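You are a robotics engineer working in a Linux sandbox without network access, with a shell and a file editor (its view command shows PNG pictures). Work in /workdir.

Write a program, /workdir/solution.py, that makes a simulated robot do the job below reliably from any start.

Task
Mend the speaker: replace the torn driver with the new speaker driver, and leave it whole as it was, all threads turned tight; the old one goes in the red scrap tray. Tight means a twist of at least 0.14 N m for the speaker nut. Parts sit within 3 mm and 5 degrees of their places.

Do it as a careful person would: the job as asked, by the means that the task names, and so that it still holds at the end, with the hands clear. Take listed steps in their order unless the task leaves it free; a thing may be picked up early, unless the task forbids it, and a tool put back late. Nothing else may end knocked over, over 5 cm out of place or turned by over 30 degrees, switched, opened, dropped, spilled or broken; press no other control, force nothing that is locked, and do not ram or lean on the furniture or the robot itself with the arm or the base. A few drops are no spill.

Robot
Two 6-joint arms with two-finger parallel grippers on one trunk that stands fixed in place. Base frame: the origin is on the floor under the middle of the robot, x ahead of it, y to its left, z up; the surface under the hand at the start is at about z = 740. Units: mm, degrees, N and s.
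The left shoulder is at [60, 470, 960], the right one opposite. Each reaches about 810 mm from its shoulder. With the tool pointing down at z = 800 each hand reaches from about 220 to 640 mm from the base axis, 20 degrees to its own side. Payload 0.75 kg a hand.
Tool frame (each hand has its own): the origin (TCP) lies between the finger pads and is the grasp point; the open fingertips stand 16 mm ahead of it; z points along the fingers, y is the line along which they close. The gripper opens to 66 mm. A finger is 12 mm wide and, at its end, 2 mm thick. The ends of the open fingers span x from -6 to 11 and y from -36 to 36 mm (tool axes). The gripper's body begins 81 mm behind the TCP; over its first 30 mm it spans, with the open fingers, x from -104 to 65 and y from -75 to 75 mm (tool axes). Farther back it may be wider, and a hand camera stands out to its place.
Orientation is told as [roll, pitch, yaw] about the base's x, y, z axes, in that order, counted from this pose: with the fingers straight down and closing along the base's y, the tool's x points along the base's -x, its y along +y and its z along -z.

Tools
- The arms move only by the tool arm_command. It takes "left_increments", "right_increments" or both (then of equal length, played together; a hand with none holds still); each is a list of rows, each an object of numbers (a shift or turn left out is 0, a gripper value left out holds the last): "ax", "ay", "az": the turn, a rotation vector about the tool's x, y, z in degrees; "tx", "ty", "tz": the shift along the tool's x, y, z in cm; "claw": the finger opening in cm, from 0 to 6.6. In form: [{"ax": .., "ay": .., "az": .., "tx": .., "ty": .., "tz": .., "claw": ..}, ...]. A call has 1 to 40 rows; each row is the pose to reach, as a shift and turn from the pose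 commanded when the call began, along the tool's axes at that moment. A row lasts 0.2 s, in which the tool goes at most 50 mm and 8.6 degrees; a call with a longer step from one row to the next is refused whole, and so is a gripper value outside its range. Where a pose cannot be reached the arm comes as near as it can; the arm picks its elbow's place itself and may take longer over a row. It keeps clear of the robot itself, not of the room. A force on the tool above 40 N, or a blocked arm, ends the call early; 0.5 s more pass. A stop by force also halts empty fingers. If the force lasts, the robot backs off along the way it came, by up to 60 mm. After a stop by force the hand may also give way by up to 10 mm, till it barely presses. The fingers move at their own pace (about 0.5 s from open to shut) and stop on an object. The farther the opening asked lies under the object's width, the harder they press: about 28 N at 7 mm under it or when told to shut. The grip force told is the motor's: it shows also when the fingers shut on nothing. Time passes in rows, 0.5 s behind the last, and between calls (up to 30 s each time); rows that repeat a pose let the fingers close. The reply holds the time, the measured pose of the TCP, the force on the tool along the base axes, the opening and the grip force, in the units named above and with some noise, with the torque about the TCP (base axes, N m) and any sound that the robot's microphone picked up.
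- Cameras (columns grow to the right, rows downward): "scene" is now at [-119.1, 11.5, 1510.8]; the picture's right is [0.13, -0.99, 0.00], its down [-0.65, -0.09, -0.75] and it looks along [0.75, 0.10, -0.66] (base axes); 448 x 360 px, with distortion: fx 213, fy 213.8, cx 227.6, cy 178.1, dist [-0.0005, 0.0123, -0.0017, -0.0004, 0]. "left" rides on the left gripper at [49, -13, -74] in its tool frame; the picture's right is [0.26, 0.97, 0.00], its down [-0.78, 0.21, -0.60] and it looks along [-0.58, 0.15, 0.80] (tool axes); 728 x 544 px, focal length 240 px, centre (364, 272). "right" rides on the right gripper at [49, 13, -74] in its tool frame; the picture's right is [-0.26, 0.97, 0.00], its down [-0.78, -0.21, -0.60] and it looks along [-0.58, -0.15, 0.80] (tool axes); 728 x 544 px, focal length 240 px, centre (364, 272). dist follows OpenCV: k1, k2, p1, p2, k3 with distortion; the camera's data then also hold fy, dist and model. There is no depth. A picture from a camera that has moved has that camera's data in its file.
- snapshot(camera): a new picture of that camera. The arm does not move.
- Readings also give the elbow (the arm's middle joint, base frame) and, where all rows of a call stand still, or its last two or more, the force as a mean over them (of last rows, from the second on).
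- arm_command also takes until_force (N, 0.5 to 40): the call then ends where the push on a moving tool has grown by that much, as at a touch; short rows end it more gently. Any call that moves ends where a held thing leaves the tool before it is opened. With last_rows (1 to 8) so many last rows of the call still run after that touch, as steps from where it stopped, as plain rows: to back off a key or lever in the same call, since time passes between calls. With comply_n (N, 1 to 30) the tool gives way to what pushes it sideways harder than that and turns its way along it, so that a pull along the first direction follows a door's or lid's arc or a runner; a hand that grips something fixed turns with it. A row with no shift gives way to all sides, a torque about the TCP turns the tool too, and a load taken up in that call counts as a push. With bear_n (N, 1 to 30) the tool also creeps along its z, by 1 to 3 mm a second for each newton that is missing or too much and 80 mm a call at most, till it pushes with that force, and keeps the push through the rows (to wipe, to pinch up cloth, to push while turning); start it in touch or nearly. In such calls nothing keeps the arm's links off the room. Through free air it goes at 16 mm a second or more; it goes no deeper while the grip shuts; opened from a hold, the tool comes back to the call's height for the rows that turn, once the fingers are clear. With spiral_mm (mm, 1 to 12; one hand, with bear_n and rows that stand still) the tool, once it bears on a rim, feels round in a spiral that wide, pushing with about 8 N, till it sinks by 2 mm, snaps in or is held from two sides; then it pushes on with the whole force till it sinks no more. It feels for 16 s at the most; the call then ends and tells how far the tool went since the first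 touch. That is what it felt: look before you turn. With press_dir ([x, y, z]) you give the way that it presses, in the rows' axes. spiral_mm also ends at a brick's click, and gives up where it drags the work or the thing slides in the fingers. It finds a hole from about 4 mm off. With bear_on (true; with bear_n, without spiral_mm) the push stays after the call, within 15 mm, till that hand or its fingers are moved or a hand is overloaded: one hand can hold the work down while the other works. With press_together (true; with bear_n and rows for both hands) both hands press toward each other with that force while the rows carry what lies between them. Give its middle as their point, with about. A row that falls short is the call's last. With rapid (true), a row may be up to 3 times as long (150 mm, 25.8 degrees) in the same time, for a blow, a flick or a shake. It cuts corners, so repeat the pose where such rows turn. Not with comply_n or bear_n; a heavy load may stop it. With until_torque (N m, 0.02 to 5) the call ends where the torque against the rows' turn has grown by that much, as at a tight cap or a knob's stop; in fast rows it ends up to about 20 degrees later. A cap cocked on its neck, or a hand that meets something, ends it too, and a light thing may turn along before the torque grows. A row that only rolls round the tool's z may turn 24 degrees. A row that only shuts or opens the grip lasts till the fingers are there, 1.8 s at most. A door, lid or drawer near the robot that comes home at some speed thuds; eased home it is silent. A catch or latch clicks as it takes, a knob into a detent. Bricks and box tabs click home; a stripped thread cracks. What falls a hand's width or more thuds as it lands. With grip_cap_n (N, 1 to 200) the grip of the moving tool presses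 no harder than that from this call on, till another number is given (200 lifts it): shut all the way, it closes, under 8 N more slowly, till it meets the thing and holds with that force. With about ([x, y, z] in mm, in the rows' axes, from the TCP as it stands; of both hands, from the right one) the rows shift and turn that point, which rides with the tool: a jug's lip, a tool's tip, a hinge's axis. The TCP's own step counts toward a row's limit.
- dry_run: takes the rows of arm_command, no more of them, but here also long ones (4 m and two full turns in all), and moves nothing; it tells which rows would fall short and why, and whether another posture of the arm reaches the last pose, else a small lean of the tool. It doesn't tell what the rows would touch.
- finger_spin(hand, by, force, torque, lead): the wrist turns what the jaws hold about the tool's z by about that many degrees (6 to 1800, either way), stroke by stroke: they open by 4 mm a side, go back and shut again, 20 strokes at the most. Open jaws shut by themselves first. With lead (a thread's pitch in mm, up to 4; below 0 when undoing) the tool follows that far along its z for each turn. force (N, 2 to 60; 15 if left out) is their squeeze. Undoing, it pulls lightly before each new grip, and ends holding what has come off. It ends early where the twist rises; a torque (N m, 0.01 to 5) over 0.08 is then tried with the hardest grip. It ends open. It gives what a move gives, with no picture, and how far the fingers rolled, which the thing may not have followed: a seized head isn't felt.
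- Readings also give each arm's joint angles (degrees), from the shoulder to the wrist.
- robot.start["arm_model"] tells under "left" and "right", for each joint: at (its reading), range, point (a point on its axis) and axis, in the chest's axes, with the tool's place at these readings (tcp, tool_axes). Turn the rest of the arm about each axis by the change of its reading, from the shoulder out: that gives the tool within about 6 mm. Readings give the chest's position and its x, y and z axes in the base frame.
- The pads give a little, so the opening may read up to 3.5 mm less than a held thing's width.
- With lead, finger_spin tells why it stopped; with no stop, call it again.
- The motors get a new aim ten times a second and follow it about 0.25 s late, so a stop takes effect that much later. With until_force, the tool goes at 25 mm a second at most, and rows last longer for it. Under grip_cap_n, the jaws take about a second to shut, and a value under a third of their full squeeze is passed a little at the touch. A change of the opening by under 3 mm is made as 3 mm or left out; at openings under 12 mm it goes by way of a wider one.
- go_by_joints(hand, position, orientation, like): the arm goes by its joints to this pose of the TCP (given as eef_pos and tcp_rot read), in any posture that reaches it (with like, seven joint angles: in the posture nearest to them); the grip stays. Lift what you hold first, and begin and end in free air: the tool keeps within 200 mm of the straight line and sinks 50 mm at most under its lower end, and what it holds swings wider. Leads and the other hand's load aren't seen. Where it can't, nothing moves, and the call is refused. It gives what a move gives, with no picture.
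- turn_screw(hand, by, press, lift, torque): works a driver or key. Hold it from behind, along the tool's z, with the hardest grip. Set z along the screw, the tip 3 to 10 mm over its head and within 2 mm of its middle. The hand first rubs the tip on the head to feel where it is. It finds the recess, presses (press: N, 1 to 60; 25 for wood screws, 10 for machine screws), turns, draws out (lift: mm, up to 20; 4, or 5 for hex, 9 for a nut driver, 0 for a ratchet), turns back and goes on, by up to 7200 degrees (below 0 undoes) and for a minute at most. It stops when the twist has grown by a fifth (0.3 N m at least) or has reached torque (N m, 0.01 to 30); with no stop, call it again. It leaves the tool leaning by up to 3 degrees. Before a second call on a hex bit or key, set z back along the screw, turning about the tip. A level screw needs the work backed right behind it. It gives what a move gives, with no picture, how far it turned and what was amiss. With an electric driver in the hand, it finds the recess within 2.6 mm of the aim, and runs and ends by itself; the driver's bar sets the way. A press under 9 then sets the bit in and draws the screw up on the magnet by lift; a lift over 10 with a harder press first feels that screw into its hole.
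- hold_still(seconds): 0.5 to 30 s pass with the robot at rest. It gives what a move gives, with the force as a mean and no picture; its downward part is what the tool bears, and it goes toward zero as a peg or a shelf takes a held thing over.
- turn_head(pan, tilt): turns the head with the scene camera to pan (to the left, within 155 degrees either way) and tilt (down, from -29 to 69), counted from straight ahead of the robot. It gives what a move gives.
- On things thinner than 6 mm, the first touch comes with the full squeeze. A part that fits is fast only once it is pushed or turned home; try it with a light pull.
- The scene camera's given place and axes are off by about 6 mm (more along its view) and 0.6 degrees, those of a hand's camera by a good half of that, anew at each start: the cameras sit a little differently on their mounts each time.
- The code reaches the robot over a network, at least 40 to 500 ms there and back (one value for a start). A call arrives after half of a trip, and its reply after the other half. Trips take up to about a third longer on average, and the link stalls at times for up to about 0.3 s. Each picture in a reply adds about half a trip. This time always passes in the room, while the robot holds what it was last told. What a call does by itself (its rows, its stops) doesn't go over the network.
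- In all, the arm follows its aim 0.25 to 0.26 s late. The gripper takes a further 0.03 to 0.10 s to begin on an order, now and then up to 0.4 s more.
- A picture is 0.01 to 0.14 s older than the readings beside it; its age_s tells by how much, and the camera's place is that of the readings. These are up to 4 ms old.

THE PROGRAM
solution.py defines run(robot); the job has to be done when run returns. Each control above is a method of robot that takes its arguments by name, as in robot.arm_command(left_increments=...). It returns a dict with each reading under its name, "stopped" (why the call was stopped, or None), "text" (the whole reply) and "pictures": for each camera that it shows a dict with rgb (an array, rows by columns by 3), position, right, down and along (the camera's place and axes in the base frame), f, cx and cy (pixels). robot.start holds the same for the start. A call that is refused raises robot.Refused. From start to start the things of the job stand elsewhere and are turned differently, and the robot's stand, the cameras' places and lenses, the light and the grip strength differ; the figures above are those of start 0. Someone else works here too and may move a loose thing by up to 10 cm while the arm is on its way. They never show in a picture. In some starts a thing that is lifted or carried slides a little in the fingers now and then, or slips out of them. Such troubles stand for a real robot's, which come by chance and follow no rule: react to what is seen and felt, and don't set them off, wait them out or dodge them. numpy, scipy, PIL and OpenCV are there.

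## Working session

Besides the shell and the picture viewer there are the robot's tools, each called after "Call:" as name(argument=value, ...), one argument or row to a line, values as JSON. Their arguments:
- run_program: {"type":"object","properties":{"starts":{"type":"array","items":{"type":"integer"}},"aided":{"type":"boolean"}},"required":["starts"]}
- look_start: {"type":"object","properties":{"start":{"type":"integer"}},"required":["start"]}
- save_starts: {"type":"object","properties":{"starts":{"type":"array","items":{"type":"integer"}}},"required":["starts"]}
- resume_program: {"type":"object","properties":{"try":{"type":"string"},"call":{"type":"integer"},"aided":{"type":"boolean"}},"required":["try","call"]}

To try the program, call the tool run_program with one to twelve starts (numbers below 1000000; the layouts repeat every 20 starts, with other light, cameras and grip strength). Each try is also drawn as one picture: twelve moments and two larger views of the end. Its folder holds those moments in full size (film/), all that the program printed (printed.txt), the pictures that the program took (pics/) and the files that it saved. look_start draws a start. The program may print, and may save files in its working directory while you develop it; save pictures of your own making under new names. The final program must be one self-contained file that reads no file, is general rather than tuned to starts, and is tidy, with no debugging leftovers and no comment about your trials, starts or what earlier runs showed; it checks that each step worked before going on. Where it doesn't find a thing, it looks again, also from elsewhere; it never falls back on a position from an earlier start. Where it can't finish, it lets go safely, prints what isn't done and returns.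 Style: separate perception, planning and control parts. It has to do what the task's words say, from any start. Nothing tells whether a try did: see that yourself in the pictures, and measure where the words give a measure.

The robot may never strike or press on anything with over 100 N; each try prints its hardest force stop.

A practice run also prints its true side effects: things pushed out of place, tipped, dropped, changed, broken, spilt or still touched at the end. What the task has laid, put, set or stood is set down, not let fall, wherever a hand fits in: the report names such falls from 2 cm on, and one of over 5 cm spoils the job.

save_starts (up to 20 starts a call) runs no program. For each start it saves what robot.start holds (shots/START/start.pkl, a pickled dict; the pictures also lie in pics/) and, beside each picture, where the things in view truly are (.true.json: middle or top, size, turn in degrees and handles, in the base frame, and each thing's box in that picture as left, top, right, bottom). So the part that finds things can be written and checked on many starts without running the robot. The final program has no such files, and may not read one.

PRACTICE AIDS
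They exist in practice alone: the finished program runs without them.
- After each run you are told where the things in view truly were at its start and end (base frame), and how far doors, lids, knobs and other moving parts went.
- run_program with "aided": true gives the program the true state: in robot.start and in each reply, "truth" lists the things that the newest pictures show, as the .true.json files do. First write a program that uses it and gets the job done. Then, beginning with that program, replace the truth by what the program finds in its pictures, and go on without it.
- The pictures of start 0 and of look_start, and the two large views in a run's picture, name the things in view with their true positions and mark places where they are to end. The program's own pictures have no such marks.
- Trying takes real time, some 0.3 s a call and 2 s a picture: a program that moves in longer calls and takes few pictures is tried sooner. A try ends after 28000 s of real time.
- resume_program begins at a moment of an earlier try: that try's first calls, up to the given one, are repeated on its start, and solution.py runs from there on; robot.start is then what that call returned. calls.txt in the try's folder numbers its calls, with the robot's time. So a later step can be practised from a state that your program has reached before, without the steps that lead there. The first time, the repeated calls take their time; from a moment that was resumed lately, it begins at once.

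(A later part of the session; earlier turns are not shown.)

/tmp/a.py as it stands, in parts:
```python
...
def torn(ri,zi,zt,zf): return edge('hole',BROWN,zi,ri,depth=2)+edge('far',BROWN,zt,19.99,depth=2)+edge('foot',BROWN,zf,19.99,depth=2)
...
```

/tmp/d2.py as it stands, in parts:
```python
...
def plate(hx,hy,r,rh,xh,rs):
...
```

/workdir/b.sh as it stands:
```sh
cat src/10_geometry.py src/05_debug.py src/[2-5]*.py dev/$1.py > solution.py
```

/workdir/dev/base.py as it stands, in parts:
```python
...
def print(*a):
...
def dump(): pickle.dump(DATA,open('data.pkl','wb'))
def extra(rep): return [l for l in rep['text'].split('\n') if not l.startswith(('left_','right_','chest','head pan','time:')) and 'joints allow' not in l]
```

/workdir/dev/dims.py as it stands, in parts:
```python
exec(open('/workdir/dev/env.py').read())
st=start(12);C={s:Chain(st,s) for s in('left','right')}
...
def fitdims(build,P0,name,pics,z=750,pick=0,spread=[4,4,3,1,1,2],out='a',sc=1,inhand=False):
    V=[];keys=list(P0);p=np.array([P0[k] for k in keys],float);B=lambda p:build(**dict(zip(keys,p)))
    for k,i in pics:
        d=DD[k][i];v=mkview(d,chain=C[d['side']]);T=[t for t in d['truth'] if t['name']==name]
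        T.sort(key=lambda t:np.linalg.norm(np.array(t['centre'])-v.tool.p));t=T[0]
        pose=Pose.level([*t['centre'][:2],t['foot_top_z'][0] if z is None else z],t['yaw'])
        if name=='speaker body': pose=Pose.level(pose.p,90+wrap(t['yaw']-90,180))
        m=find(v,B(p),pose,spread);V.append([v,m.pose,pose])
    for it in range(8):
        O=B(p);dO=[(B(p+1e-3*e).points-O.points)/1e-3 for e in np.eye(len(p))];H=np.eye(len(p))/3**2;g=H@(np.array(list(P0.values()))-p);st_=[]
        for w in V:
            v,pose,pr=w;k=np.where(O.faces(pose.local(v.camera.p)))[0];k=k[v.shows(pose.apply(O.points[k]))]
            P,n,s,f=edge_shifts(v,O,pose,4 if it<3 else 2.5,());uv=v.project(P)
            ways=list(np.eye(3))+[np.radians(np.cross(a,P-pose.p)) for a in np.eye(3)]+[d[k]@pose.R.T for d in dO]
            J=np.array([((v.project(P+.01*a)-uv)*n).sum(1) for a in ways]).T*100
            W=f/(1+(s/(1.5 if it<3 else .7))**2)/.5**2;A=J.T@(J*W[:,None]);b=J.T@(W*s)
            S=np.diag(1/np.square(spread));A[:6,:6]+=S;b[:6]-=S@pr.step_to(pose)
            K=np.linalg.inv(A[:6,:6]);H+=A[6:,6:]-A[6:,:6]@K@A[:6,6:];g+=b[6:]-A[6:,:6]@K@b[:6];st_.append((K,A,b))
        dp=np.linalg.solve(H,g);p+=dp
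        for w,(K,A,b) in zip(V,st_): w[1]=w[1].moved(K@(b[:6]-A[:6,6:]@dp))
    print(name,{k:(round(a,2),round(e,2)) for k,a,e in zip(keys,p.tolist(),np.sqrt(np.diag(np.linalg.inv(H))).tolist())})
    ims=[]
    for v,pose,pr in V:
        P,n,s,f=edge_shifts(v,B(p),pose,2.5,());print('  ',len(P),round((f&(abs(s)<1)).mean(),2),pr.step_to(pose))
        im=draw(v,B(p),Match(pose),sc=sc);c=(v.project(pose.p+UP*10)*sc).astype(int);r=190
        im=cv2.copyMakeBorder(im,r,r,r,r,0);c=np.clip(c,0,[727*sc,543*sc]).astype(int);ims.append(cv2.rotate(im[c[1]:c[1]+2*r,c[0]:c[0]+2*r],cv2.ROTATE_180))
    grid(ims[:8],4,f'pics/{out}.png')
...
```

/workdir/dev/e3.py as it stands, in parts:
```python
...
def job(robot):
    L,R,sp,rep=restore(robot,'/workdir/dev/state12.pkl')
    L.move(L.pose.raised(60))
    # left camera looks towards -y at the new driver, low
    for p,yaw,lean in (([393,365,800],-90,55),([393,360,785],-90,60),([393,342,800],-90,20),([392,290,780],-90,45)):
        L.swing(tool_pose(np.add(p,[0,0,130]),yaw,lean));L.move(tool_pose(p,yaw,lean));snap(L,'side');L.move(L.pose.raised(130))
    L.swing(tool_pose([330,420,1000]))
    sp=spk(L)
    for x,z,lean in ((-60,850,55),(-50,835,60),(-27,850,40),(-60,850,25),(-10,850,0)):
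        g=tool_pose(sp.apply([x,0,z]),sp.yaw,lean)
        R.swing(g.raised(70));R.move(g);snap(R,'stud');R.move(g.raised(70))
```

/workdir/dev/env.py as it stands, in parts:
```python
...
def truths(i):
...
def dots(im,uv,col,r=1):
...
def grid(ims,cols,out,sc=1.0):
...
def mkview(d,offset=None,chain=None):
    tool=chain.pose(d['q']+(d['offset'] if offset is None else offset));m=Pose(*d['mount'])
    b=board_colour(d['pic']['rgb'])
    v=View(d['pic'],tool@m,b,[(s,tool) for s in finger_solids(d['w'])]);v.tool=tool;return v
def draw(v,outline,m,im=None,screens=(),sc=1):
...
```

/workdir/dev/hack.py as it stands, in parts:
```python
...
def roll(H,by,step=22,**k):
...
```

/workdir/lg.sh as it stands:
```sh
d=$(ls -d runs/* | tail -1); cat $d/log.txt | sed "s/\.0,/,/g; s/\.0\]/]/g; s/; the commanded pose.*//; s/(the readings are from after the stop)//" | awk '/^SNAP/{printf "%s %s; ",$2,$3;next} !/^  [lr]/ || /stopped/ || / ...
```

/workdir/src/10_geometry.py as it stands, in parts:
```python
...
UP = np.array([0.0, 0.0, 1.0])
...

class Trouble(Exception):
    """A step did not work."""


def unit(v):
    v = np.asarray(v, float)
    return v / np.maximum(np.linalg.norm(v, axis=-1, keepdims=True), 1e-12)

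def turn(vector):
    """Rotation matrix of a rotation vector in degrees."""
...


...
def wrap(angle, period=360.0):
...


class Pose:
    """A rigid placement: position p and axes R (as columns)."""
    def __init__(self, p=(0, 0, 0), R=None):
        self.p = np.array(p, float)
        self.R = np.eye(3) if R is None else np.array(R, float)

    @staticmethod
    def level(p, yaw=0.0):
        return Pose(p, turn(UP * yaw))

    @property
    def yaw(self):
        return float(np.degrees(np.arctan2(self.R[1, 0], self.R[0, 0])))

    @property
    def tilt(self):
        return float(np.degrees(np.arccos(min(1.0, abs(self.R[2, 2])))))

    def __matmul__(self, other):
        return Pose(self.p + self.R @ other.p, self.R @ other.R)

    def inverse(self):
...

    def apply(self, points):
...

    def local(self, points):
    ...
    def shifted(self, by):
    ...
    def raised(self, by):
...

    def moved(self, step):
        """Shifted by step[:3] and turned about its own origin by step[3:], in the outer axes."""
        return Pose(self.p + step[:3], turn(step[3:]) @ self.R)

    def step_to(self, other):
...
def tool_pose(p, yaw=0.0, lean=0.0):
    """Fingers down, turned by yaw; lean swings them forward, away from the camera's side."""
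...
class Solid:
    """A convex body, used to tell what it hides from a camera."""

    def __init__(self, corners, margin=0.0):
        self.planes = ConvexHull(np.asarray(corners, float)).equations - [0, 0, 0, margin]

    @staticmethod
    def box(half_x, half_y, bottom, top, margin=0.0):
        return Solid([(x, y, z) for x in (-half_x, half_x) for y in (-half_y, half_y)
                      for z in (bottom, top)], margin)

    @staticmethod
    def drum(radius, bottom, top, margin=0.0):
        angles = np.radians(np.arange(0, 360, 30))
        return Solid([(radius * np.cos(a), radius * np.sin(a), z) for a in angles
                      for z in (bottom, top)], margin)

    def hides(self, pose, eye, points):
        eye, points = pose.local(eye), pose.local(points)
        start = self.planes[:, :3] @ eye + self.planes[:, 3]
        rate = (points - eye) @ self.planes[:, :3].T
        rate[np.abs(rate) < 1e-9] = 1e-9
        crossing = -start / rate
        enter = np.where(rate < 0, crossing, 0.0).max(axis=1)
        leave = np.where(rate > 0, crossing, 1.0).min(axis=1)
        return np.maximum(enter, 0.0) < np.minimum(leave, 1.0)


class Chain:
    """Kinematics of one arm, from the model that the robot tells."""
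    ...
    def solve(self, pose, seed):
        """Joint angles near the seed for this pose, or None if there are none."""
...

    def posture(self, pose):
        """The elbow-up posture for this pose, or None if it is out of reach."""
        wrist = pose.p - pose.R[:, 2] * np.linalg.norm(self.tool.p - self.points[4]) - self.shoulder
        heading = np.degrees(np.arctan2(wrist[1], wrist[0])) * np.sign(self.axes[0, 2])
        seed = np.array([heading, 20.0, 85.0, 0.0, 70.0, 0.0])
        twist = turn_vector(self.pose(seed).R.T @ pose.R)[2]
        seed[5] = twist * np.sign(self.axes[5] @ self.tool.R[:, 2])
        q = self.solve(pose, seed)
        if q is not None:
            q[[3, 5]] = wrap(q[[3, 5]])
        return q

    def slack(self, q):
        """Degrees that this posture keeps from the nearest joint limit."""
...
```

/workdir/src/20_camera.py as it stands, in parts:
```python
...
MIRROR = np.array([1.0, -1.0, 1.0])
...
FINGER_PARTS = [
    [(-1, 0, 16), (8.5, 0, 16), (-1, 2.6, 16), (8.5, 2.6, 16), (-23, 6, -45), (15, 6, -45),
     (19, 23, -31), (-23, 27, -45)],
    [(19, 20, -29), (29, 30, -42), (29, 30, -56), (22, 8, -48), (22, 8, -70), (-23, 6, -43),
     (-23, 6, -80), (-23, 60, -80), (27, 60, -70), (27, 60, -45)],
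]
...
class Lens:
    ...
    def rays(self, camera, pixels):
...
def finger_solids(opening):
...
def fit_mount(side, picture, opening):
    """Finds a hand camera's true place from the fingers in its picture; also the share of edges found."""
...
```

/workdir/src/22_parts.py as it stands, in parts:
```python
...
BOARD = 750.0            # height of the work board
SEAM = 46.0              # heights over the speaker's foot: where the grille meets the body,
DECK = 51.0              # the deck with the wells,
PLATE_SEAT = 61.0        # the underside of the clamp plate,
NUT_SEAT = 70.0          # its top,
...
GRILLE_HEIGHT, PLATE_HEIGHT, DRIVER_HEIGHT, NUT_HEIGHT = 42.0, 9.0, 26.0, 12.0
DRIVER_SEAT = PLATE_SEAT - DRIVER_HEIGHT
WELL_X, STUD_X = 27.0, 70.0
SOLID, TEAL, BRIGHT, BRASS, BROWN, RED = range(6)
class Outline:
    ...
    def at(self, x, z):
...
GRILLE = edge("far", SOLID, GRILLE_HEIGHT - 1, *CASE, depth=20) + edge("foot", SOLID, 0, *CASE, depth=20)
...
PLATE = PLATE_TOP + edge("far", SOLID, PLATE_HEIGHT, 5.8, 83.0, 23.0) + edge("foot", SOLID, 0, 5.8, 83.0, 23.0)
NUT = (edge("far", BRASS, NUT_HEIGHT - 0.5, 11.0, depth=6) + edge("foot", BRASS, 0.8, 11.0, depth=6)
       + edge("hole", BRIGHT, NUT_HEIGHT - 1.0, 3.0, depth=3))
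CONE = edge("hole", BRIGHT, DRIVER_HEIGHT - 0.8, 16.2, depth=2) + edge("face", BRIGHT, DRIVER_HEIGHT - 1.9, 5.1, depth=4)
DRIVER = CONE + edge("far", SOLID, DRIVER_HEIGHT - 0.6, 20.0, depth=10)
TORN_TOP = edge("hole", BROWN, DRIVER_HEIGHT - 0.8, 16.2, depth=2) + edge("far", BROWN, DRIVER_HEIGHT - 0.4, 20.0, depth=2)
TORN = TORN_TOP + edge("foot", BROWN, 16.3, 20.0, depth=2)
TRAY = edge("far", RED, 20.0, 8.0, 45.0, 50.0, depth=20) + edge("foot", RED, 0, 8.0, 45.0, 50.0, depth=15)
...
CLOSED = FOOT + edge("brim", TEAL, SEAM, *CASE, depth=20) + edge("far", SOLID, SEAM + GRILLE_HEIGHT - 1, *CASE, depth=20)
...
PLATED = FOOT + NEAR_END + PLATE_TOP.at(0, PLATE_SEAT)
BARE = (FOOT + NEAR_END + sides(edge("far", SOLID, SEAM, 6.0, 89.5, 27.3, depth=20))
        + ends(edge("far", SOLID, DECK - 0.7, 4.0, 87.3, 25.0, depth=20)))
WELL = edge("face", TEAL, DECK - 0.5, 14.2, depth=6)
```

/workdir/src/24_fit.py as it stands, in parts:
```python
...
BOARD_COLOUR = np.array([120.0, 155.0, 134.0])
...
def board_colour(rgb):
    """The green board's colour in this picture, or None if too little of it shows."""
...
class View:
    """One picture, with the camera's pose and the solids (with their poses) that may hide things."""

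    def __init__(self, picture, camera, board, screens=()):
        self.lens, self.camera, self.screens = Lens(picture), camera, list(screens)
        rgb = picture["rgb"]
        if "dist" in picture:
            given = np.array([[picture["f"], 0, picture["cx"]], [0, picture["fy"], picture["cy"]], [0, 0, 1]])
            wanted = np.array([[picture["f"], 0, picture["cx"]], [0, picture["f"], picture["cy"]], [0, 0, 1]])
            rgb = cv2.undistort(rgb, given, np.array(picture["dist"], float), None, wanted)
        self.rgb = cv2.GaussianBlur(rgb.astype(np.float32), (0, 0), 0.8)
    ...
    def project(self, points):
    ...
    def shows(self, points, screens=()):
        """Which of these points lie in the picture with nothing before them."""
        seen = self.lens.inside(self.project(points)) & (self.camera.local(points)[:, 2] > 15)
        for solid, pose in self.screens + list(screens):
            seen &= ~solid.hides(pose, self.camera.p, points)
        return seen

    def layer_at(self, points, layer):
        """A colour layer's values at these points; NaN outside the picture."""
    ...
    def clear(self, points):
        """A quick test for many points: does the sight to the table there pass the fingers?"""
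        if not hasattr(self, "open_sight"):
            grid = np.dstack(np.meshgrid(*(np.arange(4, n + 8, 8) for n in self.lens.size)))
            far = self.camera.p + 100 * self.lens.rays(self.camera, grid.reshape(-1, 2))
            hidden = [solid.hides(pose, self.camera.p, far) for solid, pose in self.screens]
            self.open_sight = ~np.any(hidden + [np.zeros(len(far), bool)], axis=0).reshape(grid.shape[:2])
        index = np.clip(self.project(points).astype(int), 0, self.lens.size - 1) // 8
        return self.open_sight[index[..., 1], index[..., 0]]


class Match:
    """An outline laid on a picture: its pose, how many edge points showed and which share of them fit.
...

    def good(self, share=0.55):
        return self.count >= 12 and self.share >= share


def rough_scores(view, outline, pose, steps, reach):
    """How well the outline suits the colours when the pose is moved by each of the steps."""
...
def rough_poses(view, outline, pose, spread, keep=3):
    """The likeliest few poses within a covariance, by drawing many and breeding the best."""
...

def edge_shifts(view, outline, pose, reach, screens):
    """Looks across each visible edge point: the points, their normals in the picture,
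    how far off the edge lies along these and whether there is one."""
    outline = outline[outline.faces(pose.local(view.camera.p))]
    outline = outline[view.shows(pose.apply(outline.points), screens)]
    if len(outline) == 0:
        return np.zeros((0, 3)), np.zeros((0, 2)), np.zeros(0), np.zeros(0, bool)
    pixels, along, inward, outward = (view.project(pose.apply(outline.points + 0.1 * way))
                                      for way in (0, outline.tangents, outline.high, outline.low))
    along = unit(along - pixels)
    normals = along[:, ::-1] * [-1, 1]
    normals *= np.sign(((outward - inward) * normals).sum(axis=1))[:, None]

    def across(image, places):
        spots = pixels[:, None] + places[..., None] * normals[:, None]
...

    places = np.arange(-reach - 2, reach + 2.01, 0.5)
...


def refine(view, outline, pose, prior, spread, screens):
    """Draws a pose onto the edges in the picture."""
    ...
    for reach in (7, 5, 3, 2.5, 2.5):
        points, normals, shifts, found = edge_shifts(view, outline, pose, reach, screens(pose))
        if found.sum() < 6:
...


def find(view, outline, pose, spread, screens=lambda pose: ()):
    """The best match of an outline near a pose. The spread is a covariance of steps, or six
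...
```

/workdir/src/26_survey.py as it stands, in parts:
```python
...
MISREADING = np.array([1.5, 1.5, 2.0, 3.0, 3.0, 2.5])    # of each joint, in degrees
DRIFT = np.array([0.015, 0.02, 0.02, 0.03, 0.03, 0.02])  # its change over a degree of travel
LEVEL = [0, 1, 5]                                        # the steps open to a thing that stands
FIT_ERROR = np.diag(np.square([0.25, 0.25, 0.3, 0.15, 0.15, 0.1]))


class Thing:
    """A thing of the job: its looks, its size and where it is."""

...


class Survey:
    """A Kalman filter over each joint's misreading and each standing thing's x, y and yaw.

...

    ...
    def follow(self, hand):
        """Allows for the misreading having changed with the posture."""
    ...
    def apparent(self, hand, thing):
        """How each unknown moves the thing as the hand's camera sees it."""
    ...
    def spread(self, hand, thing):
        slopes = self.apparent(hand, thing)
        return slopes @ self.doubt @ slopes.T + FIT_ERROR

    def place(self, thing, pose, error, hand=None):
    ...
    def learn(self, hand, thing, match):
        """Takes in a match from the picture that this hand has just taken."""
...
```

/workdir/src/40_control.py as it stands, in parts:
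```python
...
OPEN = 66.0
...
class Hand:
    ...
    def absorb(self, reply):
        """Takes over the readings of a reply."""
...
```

```bash
cd /workdir; python3 - <<'E'
s=open('src/10_geometry.py').read()
s=s.replace('''class Trouble(Exception):
    """A step did not work."""
''','''class Trouble(Exception):
    """A step did not work."""


class Slipped(Trouble):
    """The thing in a hand has left the fingers."""
''')
s=s.replace('''    def moved(self, step):''','''    def spun(self, by):
        return Pose(self.p, turn(UP * by) @ self.R)

    def moved(self, step):''')
s=s.replace('''    def hides(self, pose, eye, points):''','''    def gaps(self, pose, points):
        """About how far these points lie outside the body."""
        return (pose.local(points) @ self.planes[:, :3].T + self.planes[:, 3]).max(axis=-1)

    def hides(self, pose, eye, points):''').replace("used to tell what it hides from a camera","used to tell what it hides from a camera and what comes near it")
s=s.replace('''    def posture(self, pose):
        """The elbow-up posture for this pose, or None if it is out of reach."""
        wrist = pose.p - pose.R[:, 2] * np.linalg.norm(self.tool.p - self.points[4]) - self.shoulder
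''','''    def wrist(self, pose):
        """The way from the shoulder to the wrist with the tool in this pose."""
        return pose.p - pose.R[:, 2] * np.linalg.norm(self.tool.p - self.points[4]) - self.shoulder

    def posture(self, pose):
        """The elbow-up posture for this pose, or None if it is out of reach."""
        wrist = self.wrist(pose)
''')
open('src/10_geometry.py','w').write(s)

s=open('src/24_fit.py').read()
s=s.replace('''    """One picture, with the camera's pose and the solids (with their poses) that may hide things."""
''','''    """One picture, with the camera's pose and the solids that ride with the camera, posed in its frame."""
''')
s=s.replace('''        for solid, pose in self.screens + list(screens):
''','''        for solid, pose in [(solid, self.camera @ pose) for solid, pose in self.screens] + list(screens):
''')
s=s.replace('''            far = self.camera.p + 100 * self.lens.rays(self.camera, grid.reshape(-1, 2))
            hidden = [solid.hides(pose, self.camera.p, far) for solid, pose in self.screens]
''','''            far = 130 * self.lens.rays(Pose(), grid.reshape(-1, 2))
            hidden = [solid.hides(pose, np.zeros(3), far) for solid, pose in self.screens]
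''')
s=s.replace('''    def good(self, share=0.55):
        return self.count >= 12 and self.share >= share
''','''    @property
    def merit(self):
        return self.share * self.count / (self.count + 6)
''')
s=s[:s.index('def find(')]+'''def find(view, outline, pose, spread, screens=()):
    """The best match of an outline near a pose. The spread is a covariance of steps, or six
    standard deviations; screens are the solids, with their poses, that may hide some of it."""
    spread = np.diag(np.square(spread)) if np.ndim(spread) == 1 else spread
    matches = [refine(view, outline, start, pose, spread, screens)
               for start in [pose] + rough_poses(view, outline, pose, spread)]
    return max(matches, key=lambda match: match.merit)


def sweep(view, thing, centre, radius, screens, keep=5):
    """The likeliest few places for a thing that stands level with centre, within radius of it."""
    outline = thing.outline[::max(1, len(thing.outline) // 50)]
    reach = min(0.45 * thing.half[1], 13.0)
    line = np.arange(-radius, radius + 1, 1.2 * reach)
    shifts = np.array([(x, y, 0.0) for x in line for y in line if np.hypot(x, y) <= radius])
    shifts = shifts[view.shows(centre.p + shifts + UP * thing.height, screens)]
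    yaws = [0.0] if thing.round else np.arange(-90.0, 90.0, 10.0)
    steps = np.array([np.r_[shift, 0, 0, yaw] for yaw in yaws for shift in shifts]).reshape(-1, 6)
    scores = np.concatenate([rough_scores(view, outline, centre, steps[k:k + 3000], reach)
                             for k in range(0, len(steps), 3000)] or [[]])
    best = []
    for step in steps[np.argsort(-scores)[:400]]:
        if all(np.linalg.norm(step[:2] - other[:2]) > 1.5 * thing.half[1] for other in best):
            best.append(step)
    return [centre.moved(step) for step in best[:keep]]
'''
s=s.replace("edge_shifts(view, outline, pose, reach, screens(pose))","edge_shifts(view, outline, pose, reach, screens)")
open('src/24_fit.py','w').write(s)

s=open('src/26_survey.py').read()
i=s.index('class Thing:');j=s.index('class Survey:')
s=s[:i]+s[j:]
s=s.replace("DRIFT = np.array([0.015, 0.02, 0.02, 0.03, 0.03, 0.02])  #","DRIFT = np.array([0.012, 0.015, 0.015, 0.02, 0.02, 0.015])  #")
s=s.replace("FIT_ERROR = np.diag(np.square([0.25, 0.25, 0.3, 0.15, 0.15, 0.1]))","FIT_ERROR = np.array([0.25, 0.25, 0.6, 0.4, 0.4, 0.1])   # of a match, at the thing's top")
s=s.replace('''        slopes = self.apparent(hand, thing)
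        return slopes @ self.doubt @ slopes.T + FIT_ERROR
''','''        """The covariance of the step from where the camera should see the thing to where it does."""
        slopes, errors = self.apparent(hand, thing), np.diag(FIT_ERROR)
        errors[:3, 3:] = np.radians(np.cross(errors[3:, 3:], -0.8 * thing.height * UP).T)
        return slopes @ self.doubt @ slopes.T + errors @ errors.T
''')
open('src/26_survey.py','w').write(s)
E
cat > src/23_kit.py <<'E'


class Thing:
    """A thing of the job: its looks, its size, how it is gripped and where it is."""

    def __init__(self, name, outline, size, grip_z=0.0, weight=0.0, seat=None):
        self.name, self.outline, self.grip_z, self.weight = name, outline, grip_z, weight
        self.half, self.height = np.array(size[:2]) / 2, size[2]
        self.width, self.round = size[1], size[0] == size[1]
        self.solid = (Solid.drum(self.half[0], 0, self.height, 1.0) if self.round
                      else Solid.box(*self.half, 0, self.height, 1.0))
        self.pose = None                            # where it stands; None while it is unseen, held or seated
        self.seat = seat and Pose(seat)             # its place in the speaker's frame
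        self.seated = seat is not None


class Kit:
    """The things of the job, and which of them sit in the speaker."""

    def __init__(self):
        self.speaker = Thing("speaker", CLOSED, (180, 56, SEAM + GRILLE_HEIGHT), 39.0, 7.5)
        self.grille = Thing("grille", GRILLE, (180, 56, GRILLE_HEIGHT), 16.0, 1.0, (0, 0, SEAM))
        self.plate = Thing("clamp plate", PLATE, (166, 46, PLATE_HEIGHT), 7.5, 0.5, (0, 0, PLATE_SEAT))
        self.nuts = [Thing("nut", NUT, (22, 22, NUT_HEIGHT), 8.0, 0.2, (x, 0, NUT_SEAT)) for x in (-STUD_X, STUD_X)]
        self.torn = Thing("torn driver", TORN, (40, 40, DRIVER_HEIGHT), 23.5, 0.5, (WELL_X, 0, DRIVER_SEAT))
        self.spare = Thing("new driver", DRIVER, (40, 40, DRIVER_HEIGHT), 23.5, 0.5)
        self.tray = Thing("scrap tray", TRAY, (90, 100, 20.0))
        self.things = [self.speaker, self.grille, self.plate, *self.nuts, self.torn, self.spare, self.tray]

    def where(self, thing):
        return self.speaker.pose @ thing.seat if thing.seated else thing.pose

    def standing(self, *but):
        return [thing for thing in self.things if thing.pose is not None and thing not in but]

    def screens(self, *but):
        return [(thing.solid, thing.pose) for thing in self.standing(*but)]

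    def set_seated(self, thing, seated):
        """Notes that a part has gone into the speaker or come out, which changes the speaker's looks."""
        thing.seated, thing.pose = seated, None
        x = self.torn.seat.p[0]
        well = (TORN_TOP.at(x, DRIVER_SEAT) if self.torn.seated
                else CONE.at(x, DRIVER_SEAT) if self.spare.seated else WELL.at(x, 0))
        self.speaker.outline = (CLOSED if self.grille.seated else PLATED if self.plate.seated
                                else BARE + CONE.at(-x, DRIVER_SEAT) + well)
E
cat > src/28_sight.py <<'E'


# =============================================================================
# Perception: looking
# =============================================================================

FAIR, SURE = 0.5, 0.72      # merits of a match: enough where a thing is expected, and anywhere
REGION = Pose((450.0, 0.0, 0.0))


class Sight:
    """Takes pictures and keeps the survey up to date with them."""

    def __init__(self, robot, survey, kit):
        self.robot, self.survey, self.kit = robot, survey, kit
        self.mounts = {hand: fit_mount(hand.side, robot.start["pictures"][hand.side], hand.opening)
                       for hand in survey.hands}
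        self.boards = {}

    def picture(self, camera):
        reply = self.robot.snapshot(camera=camera)
        picture = reply["pictures"][camera]
        board = board_colour(picture["rgb"])
        if board is not None:
            self.boards[camera] = board
        return reply, picture, self.boards.get(camera, BOARD_COLOUR)

    def overview(self):
        """A view of the scene camera."""
        _, picture, board = self.picture("scene")
        u, _, v = np.linalg.svd(np.c_[picture["right"], picture["down"], picture["along"]])
        return View(picture, Pose(picture["position"], u @ v), board)

    def spot(self, view, thing, level):
        """Looks for a thing in a view of the scene camera, and enters its rough place."""
        screens = self.kit.screens(thing)
        matches = [find(view, thing.outline, pose, [7, 7, 1, 0.3, 0.3, 0 if thing.round else 6], screens)
                   for pose in sweep(view, thing, REGION.raised(level).spun(90), 520, screens)]
        best = max(matches, key=lambda match: match.merit, default=Match(None))
        note("SPOT", thing.name, [(m.pose.p[:2].round(), round(m.pose.yaw), m.count, round(m.share, 2)) for m in matches])  # DBG
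        if best.merit >= FAIR:
            self.survey.place(thing, Pose.level([*best.pose.p[:2], level], best.pose.yaw), 15.0)
        return best.merit >= FAIR

    def view(self, hand):
        """A view of a hand's camera."""
        reply, picture, board = self.picture(hand.side)
        hand.absorb(reply)
        self.survey.follow(hand)
        if self.mounts[hand][1] < 0.7 and hand.held is None:
            self.mounts[hand] = max(self.mounts[hand], fit_mount(hand.side, picture, hand.opening), key=lambda fit: fit[1])
        mount = self.mounts[hand][0]
        view = View(picture, hand.pose @ mount, board, [(solid, mount.inverse()) for solid in finger_solids(hand.opening)])
        view.raw = (picture, hand.q.copy(), reply.get("truth"))  # DBG
        return view

    def in_sight(self, hand, view, thing):
        """Poses the view by what is known now; returns what may hide the thing in it."""
        view.camera = hand.pose @ self.mounts[hand][0]
        held = [(hand.held.solid, hand.pose @ hand.hold)] if hand.held else []
        return self.kit.screens(thing) + held

    def observe(self, hand, view, thing, radius=130.0):
        """Looks for a standing thing where it should be, then round about; tells whether it was found."""
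        screens, spread = self.in_sight(hand, view, thing), self.survey.spread(hand, thing)
        match = find(view, thing.outline, thing.pose, spread, screens)
        if match.merit < SURE and radius:
            wider = spread + np.diag(np.square([8, 8, 0, 0, 0, 0 if thing.round else 6]))
            others = [find(view, thing.outline, pose, wider, screens)
                      for pose in sweep(view, thing, thing.pose, radius, screens)]
            match = max([match] + [other for other in others if other.merit > max(SURE, match.merit + 0.1)],
                        key=lambda one: one.merit)
        step = thing.pose.step_to(match.pose)
        surprise = step @ np.linalg.solve(spread, step)
        show(view, hand, thing, thing.outline, match, screens, f"step {step.round(1)} surprise {surprise:.0f}")  # DBG
        if match.merit < FAIR:
            return False
        if surprise > 40:
            self.survey.place(thing, Pose.level([*match.pose.p[:2], thing.pose.p[2]], match.pose.yaw), 20.0, hand)
        self.survey.learn(hand, thing, match)
        verify(view, hand, thing)  # DBG
        return True

    def look(self, hand, thing, radius=130.0):
        return self.observe(hand, self.view(hand), thing, radius)

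    def inspect(self, hand, view):
        """Finds how the held thing lies in the fingers; tells whether it was found."""
        view.camera = self.mounts[hand][0]
        best = Match(hand.hold)
        for spread in ([1.2, 0.3, 1.2, 0.7, 1.5, 0.7], [6, 0.5, 6, 1.5, 10, 1.5]):
            match = find(view, hand.held.outline, hand.hold, spread)
            best = match if match.merit > best.merit + 0.08 else best
            if best.merit > SURE:
                break
        show(view, hand, hand.held, hand.held.outline, best, (), f"held {hand.hold.step_to(best.pose).round(1)}")  # DBG
        if best.merit >= FAIR:
            hand.hold = best.pose
        return best.merit >= FAIR

    def part_error(self, hand, view, part):
        """How far a seated part lies from its seat: a step in the speaker's axes; None if it does not show."""
        screens = self.in_sight(hand, view, self.kit.speaker)
        seat = self.kit.speaker.pose @ part.seat
        outline = part.outline[part.outline.layer != SOLID] if part is not self.kit.grille else part.outline
        match = find(view, outline, seat, [2.5, 2.5, 6, 3, 3, 0 if part.round else 2], screens)
        error = (seat.step_to(match.pose).reshape(2, 3) @ seat.R).ravel()
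        show(view, hand, part, outline, match, screens, f"part {error.round(1)}")  # DBG
        return error if match.merit >= FAIR else None

    def torn_well(self, hand, view):
        """Along the open speaker, where the torn driver sits; None if neither well shows it."""
        self.in_sight(hand, view, self.kit.speaker)
        merits = {x: find(view, TORN_TOP.at(x, DRIVER_SEAT), self.kit.speaker.pose, [2, 2, 1, 0.5, 0.5, 1]).merit
                  for x in (-WELL_X, WELL_X)}
        note("WELLS", merits)  # DBG
        best = max(merits, key=merits.get)
        return best if merits[best] > max(FAIR, merits[-best] + 0.2) else None
E
cat > src/30_plan.py <<'E'


# =============================================================================
# Planning: where things go
# =============================================================================

WORK_PLACE = (355.0, 95.0)      # both hands reach the speaker here
RELAY_PLACE = (345.0, -45.0)    # and a driver here
UPRIGHT_REACH, LEANING_REACH = 565.0, 650.0
CELL = 5.0


class Bench:
    """Where there is room on the board, from a view of the scene camera."""

    def __init__(self, view, kit):
        self.kit = kit
        x, y = np.meshgrid(np.arange(200, 680, CELL), np.arange(-330, 600, CELL), indexing="ij")
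        self.cells = np.dstack([x, y, np.full(x.shape, BOARD)])
        green = cv2.medianBlur(np.uint8(view.layer_at(self.cells, SOLID) < 0.5), 5)
        _, labels, stats, _ = cv2.connectedComponentsWithStats(green)
        if len(stats) < 2:
            raise Trouble("the work board was not found")
        green = labels == 1 + stats[1:, cv2.CC_STAT_AREA].argmax()
        board = cv2.fillConvexPoly(np.zeros(x.shape, np.uint8), cv2.convexHull(np.argwhere(green)[:, ::-1].astype(np.int32)), 1)
        hidden = ~view.shows(self.cells.reshape(-1, 3), kit.screens(kit.tray)).reshape(x.shape)
        free = cv2.morphologyEx(np.uint8(green | hidden), cv2.MORPH_CLOSE, np.ones((15, 15), np.uint8)) & board
        self.free = free & np.roll(free, -6, axis=0)    # keeps off what stands at the back

    def covered(self, footprints):
        """The cells under any of these things at these poses."""
        cover = np.zeros(self.free.shape, bool)
        for thing, pose in footprints:
            cover |= (np.abs(pose.local(self.cells)[..., :2]) <= thing.half + CELL / 2).all(axis=2)
        return np.uint8(cover)

    def place(self, thing, near, reaches, footprints=None, yaws=(90.0,), margin=24.0):
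        """The free place for a thing that is nearest to a point and within reach of the given hands."""
        if footprints is None:
            footprints = [(other, other.pose) for other in self.kit.standing(thing)]
        cost = np.linalg.norm(self.cells[..., :2] - near, axis=2)
        for hand, reach in reaches.items():
            distance = np.linalg.norm((self.cells - hand.chain.shoulder)[..., :2], axis=2)
            cost[(distance > reach) | (distance < 260)] = np.inf
        places = []
        for rank, yaw in enumerate(yaws):
            half = thing.half[::-1] if yaw else thing.half
            on_board, in_the_way = (np.ones(2 * np.ceil((half + extra) / CELL).astype(int) + 1, np.uint8) for extra in (5, margin))
            fits = cv2.erode(self.free, on_board, borderValue=0) > cv2.dilate(self.covered(footprints), in_the_way)
            costs = np.where(fits, cost + 40 * rank, np.inf)
            places.append((costs.min(), yaw, self.cells.reshape(-1, 3)[costs.argmin()]))
        lowest, yaw, point = min(places, key=lambda place: place[0])
        return Pose.level(point, yaw) if np.isfinite(lowest) else None


def work_footprints(kit, work):
    """What has to be clear for opening the speaker: its way to the work place,
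    the lane of the hand that holds it down, and room for the grille."""
    step = kit.speaker.pose.step_to(work)
    way = [kit.speaker.pose.moved(step * share) for share in np.linspace(0, 1, 12)]
    lane = [work @ Pose((-170, y, 0)) for y in (-50, 0, 50)]
    return [(kit.speaker, pose) for pose in way + lane + [work @ Pose((0, -90, 0))]]


def skyline(kit, start, end):
    """The height of what stands near the way between two points."""
    way = np.linspace(start, end, 20)
    tops = [thing.pose.p[2] + thing.height for thing in kit.standing()
            if thing.solid.gaps(thing.pose, way * [1, 1, 0] + UP * (thing.pose.p[2] + 1)).min() < 130]
    return max(tops + [BOARD + DRIVER_HEIGHT])


# =============================================================================
# Planning: how things are gripped
# =============================================================================

PAD = 10.0      # how far ahead of the TCP the fingertips bear on a thing
BODY_POINTS = np.array([(x, y, -81) for x in np.linspace(-104, 65, 8) for y in np.linspace(-75, 75, 7)]
                       + [(x, y, -68) for x in (35, 62) for y in (-25, 0, 25)])


def grip_pose(thing, spin=0.0, lean=0.0):
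    """The tool's pose in the frame of a thing that it grips."""
    tool = tool_pose(UP * thing.grip_z, spin, lean)
    return tool.shifted(-PAD * tool.R[:, 2])


def opening_for(thing):
    return min(OPEN, thing.width + 16.0)


def finger_points(opening):
    corners = np.vstack(FINGER_PARTS) + [0, opening / 2, 0]
    points = ((corners[:, None] + corners[None]) / 2).reshape(-1, 3)
    return np.vstack([points, points * MIRROR])


def grip_effort(kit, hand, thing, place, grip):
    """How far the wrist has to roll for a grip on a thing at a place; infinite if it cannot be done."""
    tool = place @ grip
    if max(np.linalg.norm(hand.chain.wrist(tool.raised(rise))) for rise in (0, 70)) > 592:
        return np.inf
    points = tool.apply(np.vstack([BODY_POINTS, finger_points(opening_for(thing))]))
    obstacles = [other for other in kit.standing(thing, kit.tray) if other.solid.gaps(other.pose, place.p + UP) > 0]
    if (thing.solid.gaps(place, tool.apply(BODY_POINTS)).min() < 3
            or any(other.solid.gaps(other.pose, points).min() < 6 for other in obstacles)):
        return np.inf
    q = hand.chain.posture(tool)
    return abs(q[5]) if hand.chain.slack(q) > 10 else np.inf


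class Carry:
    """A plan to take a thing somewhere: the hand, its grip in the thing's frame and the thing's pose at the end."""

    def __init__(self, hand, thing, grip, target):
        self.hand, self.thing, self.grip, self.target = hand, thing, grip, target


def plan_carry(kit, thing, choices, into_speaker=False):
    """A carry by the first choice of hand and target that can be done, or None.

    On the speaker the hand stands upright, with its camera looking along it.
    """
    source = kit.where(thing)
    spins = range(0, 360, 30) if thing.round else (0, 180)
    leans = (0,) if thing.seated or into_speaker else (0, 15, 30) if thing.round else (0, 10, -10, 20, -20)
    for hand, target in choices:
        for lean in leans if target else ():
            take, give = ({spin: grip_effort(kit, hand, thing, place, grip_pose(thing, spin, lean))
                           for spin in ((0,) if fixed else spins)}
                          for place, fixed in ((source, thing.seated), (target, into_speaker)))
            effort, first, last = min(((take[a] + give[b], a, b) for a in take for b in give if thing.round or a == b))
            if np.isfinite(effort):
                return Carry(hand, thing, grip_pose(thing, first, lean), target.spun(last - first))
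    return None
E
cat > src/05_debug.py <<'E'
import pickle, time, os
_LOG = open('log.txt', 'w')
_T0 = time.time()
def note(*a):
    print(*a, file=_LOG); _LOG.flush()
def extra(rep):
    return ' | '.join(l.split('; the commanded')[0] for l in rep['text'].split('\n') if not l.startswith(('left_', 'right_', 'chest', 'head pan', 'time:', 'stops so far')) and 'joints allow' not in l)
def things(rep):
    return [(t['name'].replace('speaker ',''), t['centre'], t['yaw'], t['tilt']) for t in rep.get('truth') or [] if 'centre' in t and not any(w in t['name'] for w in ('leaflet', 'board', 'tray'))]
np.set_printoptions(precision=2,suppress=True,linewidth=220)
_N=[0]
def show(view,hand,thing,outline,match,screens,text):
    _N[0]+=1;n=_N[0]
    note(f"SEE {n} {hand.side[0]} {thing.name} n={match.count} share={match.share:.2f} {text}")
    im=view.raw[0]['rgb'][:,:,::-1].copy()
    P,nn,s,f=edge_shifts(view,outline,match.pose,2.5,screens)
    if len(P):
        for q,a,b in zip(view.project(P),f,s): cv2.circle(im,(int(q[0]*8),int(q[1]*8)),9,(0,0,255) if not a else (0,255,0) if abs(b)<1 else (0,200,255),-1,cv2.LINE_AA,3)
    im=cv2.rotate(im,cv2.ROTATE_180);cv2.putText(im,f"{n} {thing.name} {match.share:.2f}",(5,22),0,0.7,(0,255,255),2)
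    cv2.imwrite(f'see{n:03d}.jpg',im,[cv2.IMWRITE_JPEG_QUALITY,80])
def verify(view,hand,thing):
    name={'speaker':'speaker body','grille':'speaker grille','clamp plate':'driver clamp','nut':'speaker nut','new driver':'speaker driver'}.get(thing.name,thing.name)
    T=[t for t in view.raw[2] or [] if t['name']==name and 'centre' in t]
    e=''
    if T:
        t=min(T,key=lambda t:np.linalg.norm(t['centre'][:2]-thing.pose.p[:2]));e=f"err {(thing.pose.p[:2]-t['centre'][:2]).round(1)} {0 if thing.round else wrap(thing.pose.yaw-t['yaw'],180):.1f}"
    note(f"    at {thing.pose.p.round(1)} {thing.pose.yaw:.1f} off {hand.offset.round(1)} {e}")
E
python3 - <<'E'
s=open('/workdir/dev/env.py').read()
s=s.replace("[(s,tool) for s in finger_solids(d['w'])]","[(s,m.inverse()) for s in finger_solids(d['w'])]")
open('/workdir/dev/env.py','w').write(s)
E
cat > /tmp/t4.py <<'E'
exec(open('/workdir/dev/env.py').read())
class H:
    def __init__(s,st,side): s.side=side;s.opening=66;s.chain=Chain(st,side);s.offset=np.zeros(6);s.q=np.array(st[side+'_joint angles'],float)[Chain.JOINTS]
class Rb:
    def __init__(s,st): s.start=st
    def snapshot(s,camera): return s.start
ims=[]
note=lambda *a:None
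for i in range(20):
    st=start(i);T=truths(i);hs=[H(st,s) for s in('left','right')];kit=Kit();S=Survey(hs,kit.things);V=Sight(Rb(st),S,kit)
    v=V.overview();t=time.time();out=[]
    for th,lv,n in((kit.speaker,750,'speaker body'),(kit.tray,740,'scrap tray'),(kit.spare,750,'speaker driver')):
        ok=V.spot(v,th,lv);out.append((th.pose.p[:2]-T[n]['centre'][:2]).round().tolist()+[round(wrap(th.pose.yaw-T[n]['yaw'],180))] if ok else None)
    b=Bench(v,kit);print(i,out,round(time.time()-t,1),[round(V.mounts[h][1],2) for h in hs])
    im=np.clip(v.rgb[:,:,::-1],0,255).astype(np.uint8).copy();im=cv2.resize(im,None,fx=1.5,fy=1.5)
    dots(im,v.project(b.cells[::3,::3][b.free[::3,::3]>0])*1.5,(0,255,255),.6)
    for th in kit.standing(): dots(im,v.project(th.pose.apply(th.outline.points))*1.5,(255,0,255),.6)
    ims.append(im[200:440,140:520])
grid(ims,4,'pics/a.png')
E
python3 /tmp/t4.py
```

```text
0 [[-6.0, 3.0, -1], [-13.0, 7.0, 0], [-8.0, 5.0, 63]] 6.0 [0.78, 0.81]
1 [[7.0, 9.0, 0], None, [-23.0, -100.0, 57]] 6.2 [0.85, 0.82]
2 [[-5.0, -5.0, 0], [-4.0, -8.0, 0], [-7.0, -6.0, 65]] 6.3 [0.83, 0.79]
3 [[6.0, 2.0, -1], [4.0, 1.0, 90], [3.0, 1.0, 35]] 6.5 [0.8, 0.79]
4 [[-1.0, 1.0, -1], [-11.0, 3.0, 1], [-7.0, 2.0, -44]] 6.4 [0.85, 0.82]
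5 [[18.0, 8.0, 1], [20.0, 2.0, -89], [15.0, 6.0, 53]] 6.2 [0.8, 0.78]
6 [[3.0, 5.0, -5], [4.0, 6.0, 0], [78.0, -91.0, -35]] 6.3 [0.91, 0.83]
7 [[4.0, -2.0, 0], [6.0, 1.0, 0], [-1.0, -0.0, 0]] 5.3 [0.9, 0.74]
8 [[3.0, 4.0, 0], [4.0, 10.0, 0], [1.0, 7.0, -49]] 6.4 [0.8, 0.78]
9 [[-5.0, -0.0, 0], [-6.0, -1.0, 87], [-11.0, 0.0, 22]] 6.0 [0.86, 0.83]
10 [[19.0, 1.0, 0], [21.0, -3.0, 0], [19.0, -1.0, -42]] 6.7 [0.82, 0.78]
11 [[-5.0, -15.0, 0], [2.0, -19.0, -88], [-26.0, -291.0, -52]] 5.9 [0.87, 0.78]
12 [[5.0, 3.0, 0], [10.0, 1.0, 1], [-0.0, 3.0, -71]] 4.5 [0.85, 0.85]
13 [[31.0, 13.0, -1], [31.0, 3.0, 87], [34.0, 8.0, 58]] 4.6 [0.87, 0.82]
14 [[-17.0, -10.0, 1], [-23.0, 2.0, -2], [-22.0, -3.0, 44]] 5.6 [0.81, 0.81]
15 [[6.0, -1.0, 0], [1.0, 0.0, 1], [101.0, -100.0, 23]] 4.2 [0.9, 0.86]
16 [[7.0, 11.0, 0], [8.0, 5.0, -2], [5.0, 9.0, 31]] 4.7 [0.86, 0.85]
17 [[1.0, 3.0, 0], [-1.0, 12.0, 0], [-31.0, -174.0, -5]] 6.9 [0.86, 0.84]
18 [[5.0, 1.0, 0], [9.0, -5.0, 0], [10.0, -3.0, -24]] 7.2 [0.84, 0.8]
19 [[0.0, -2.0, 0], [4.0, -2.0, 0], [53.0, -16.0, -68]] 5.9 [0.85, 0.79]
```

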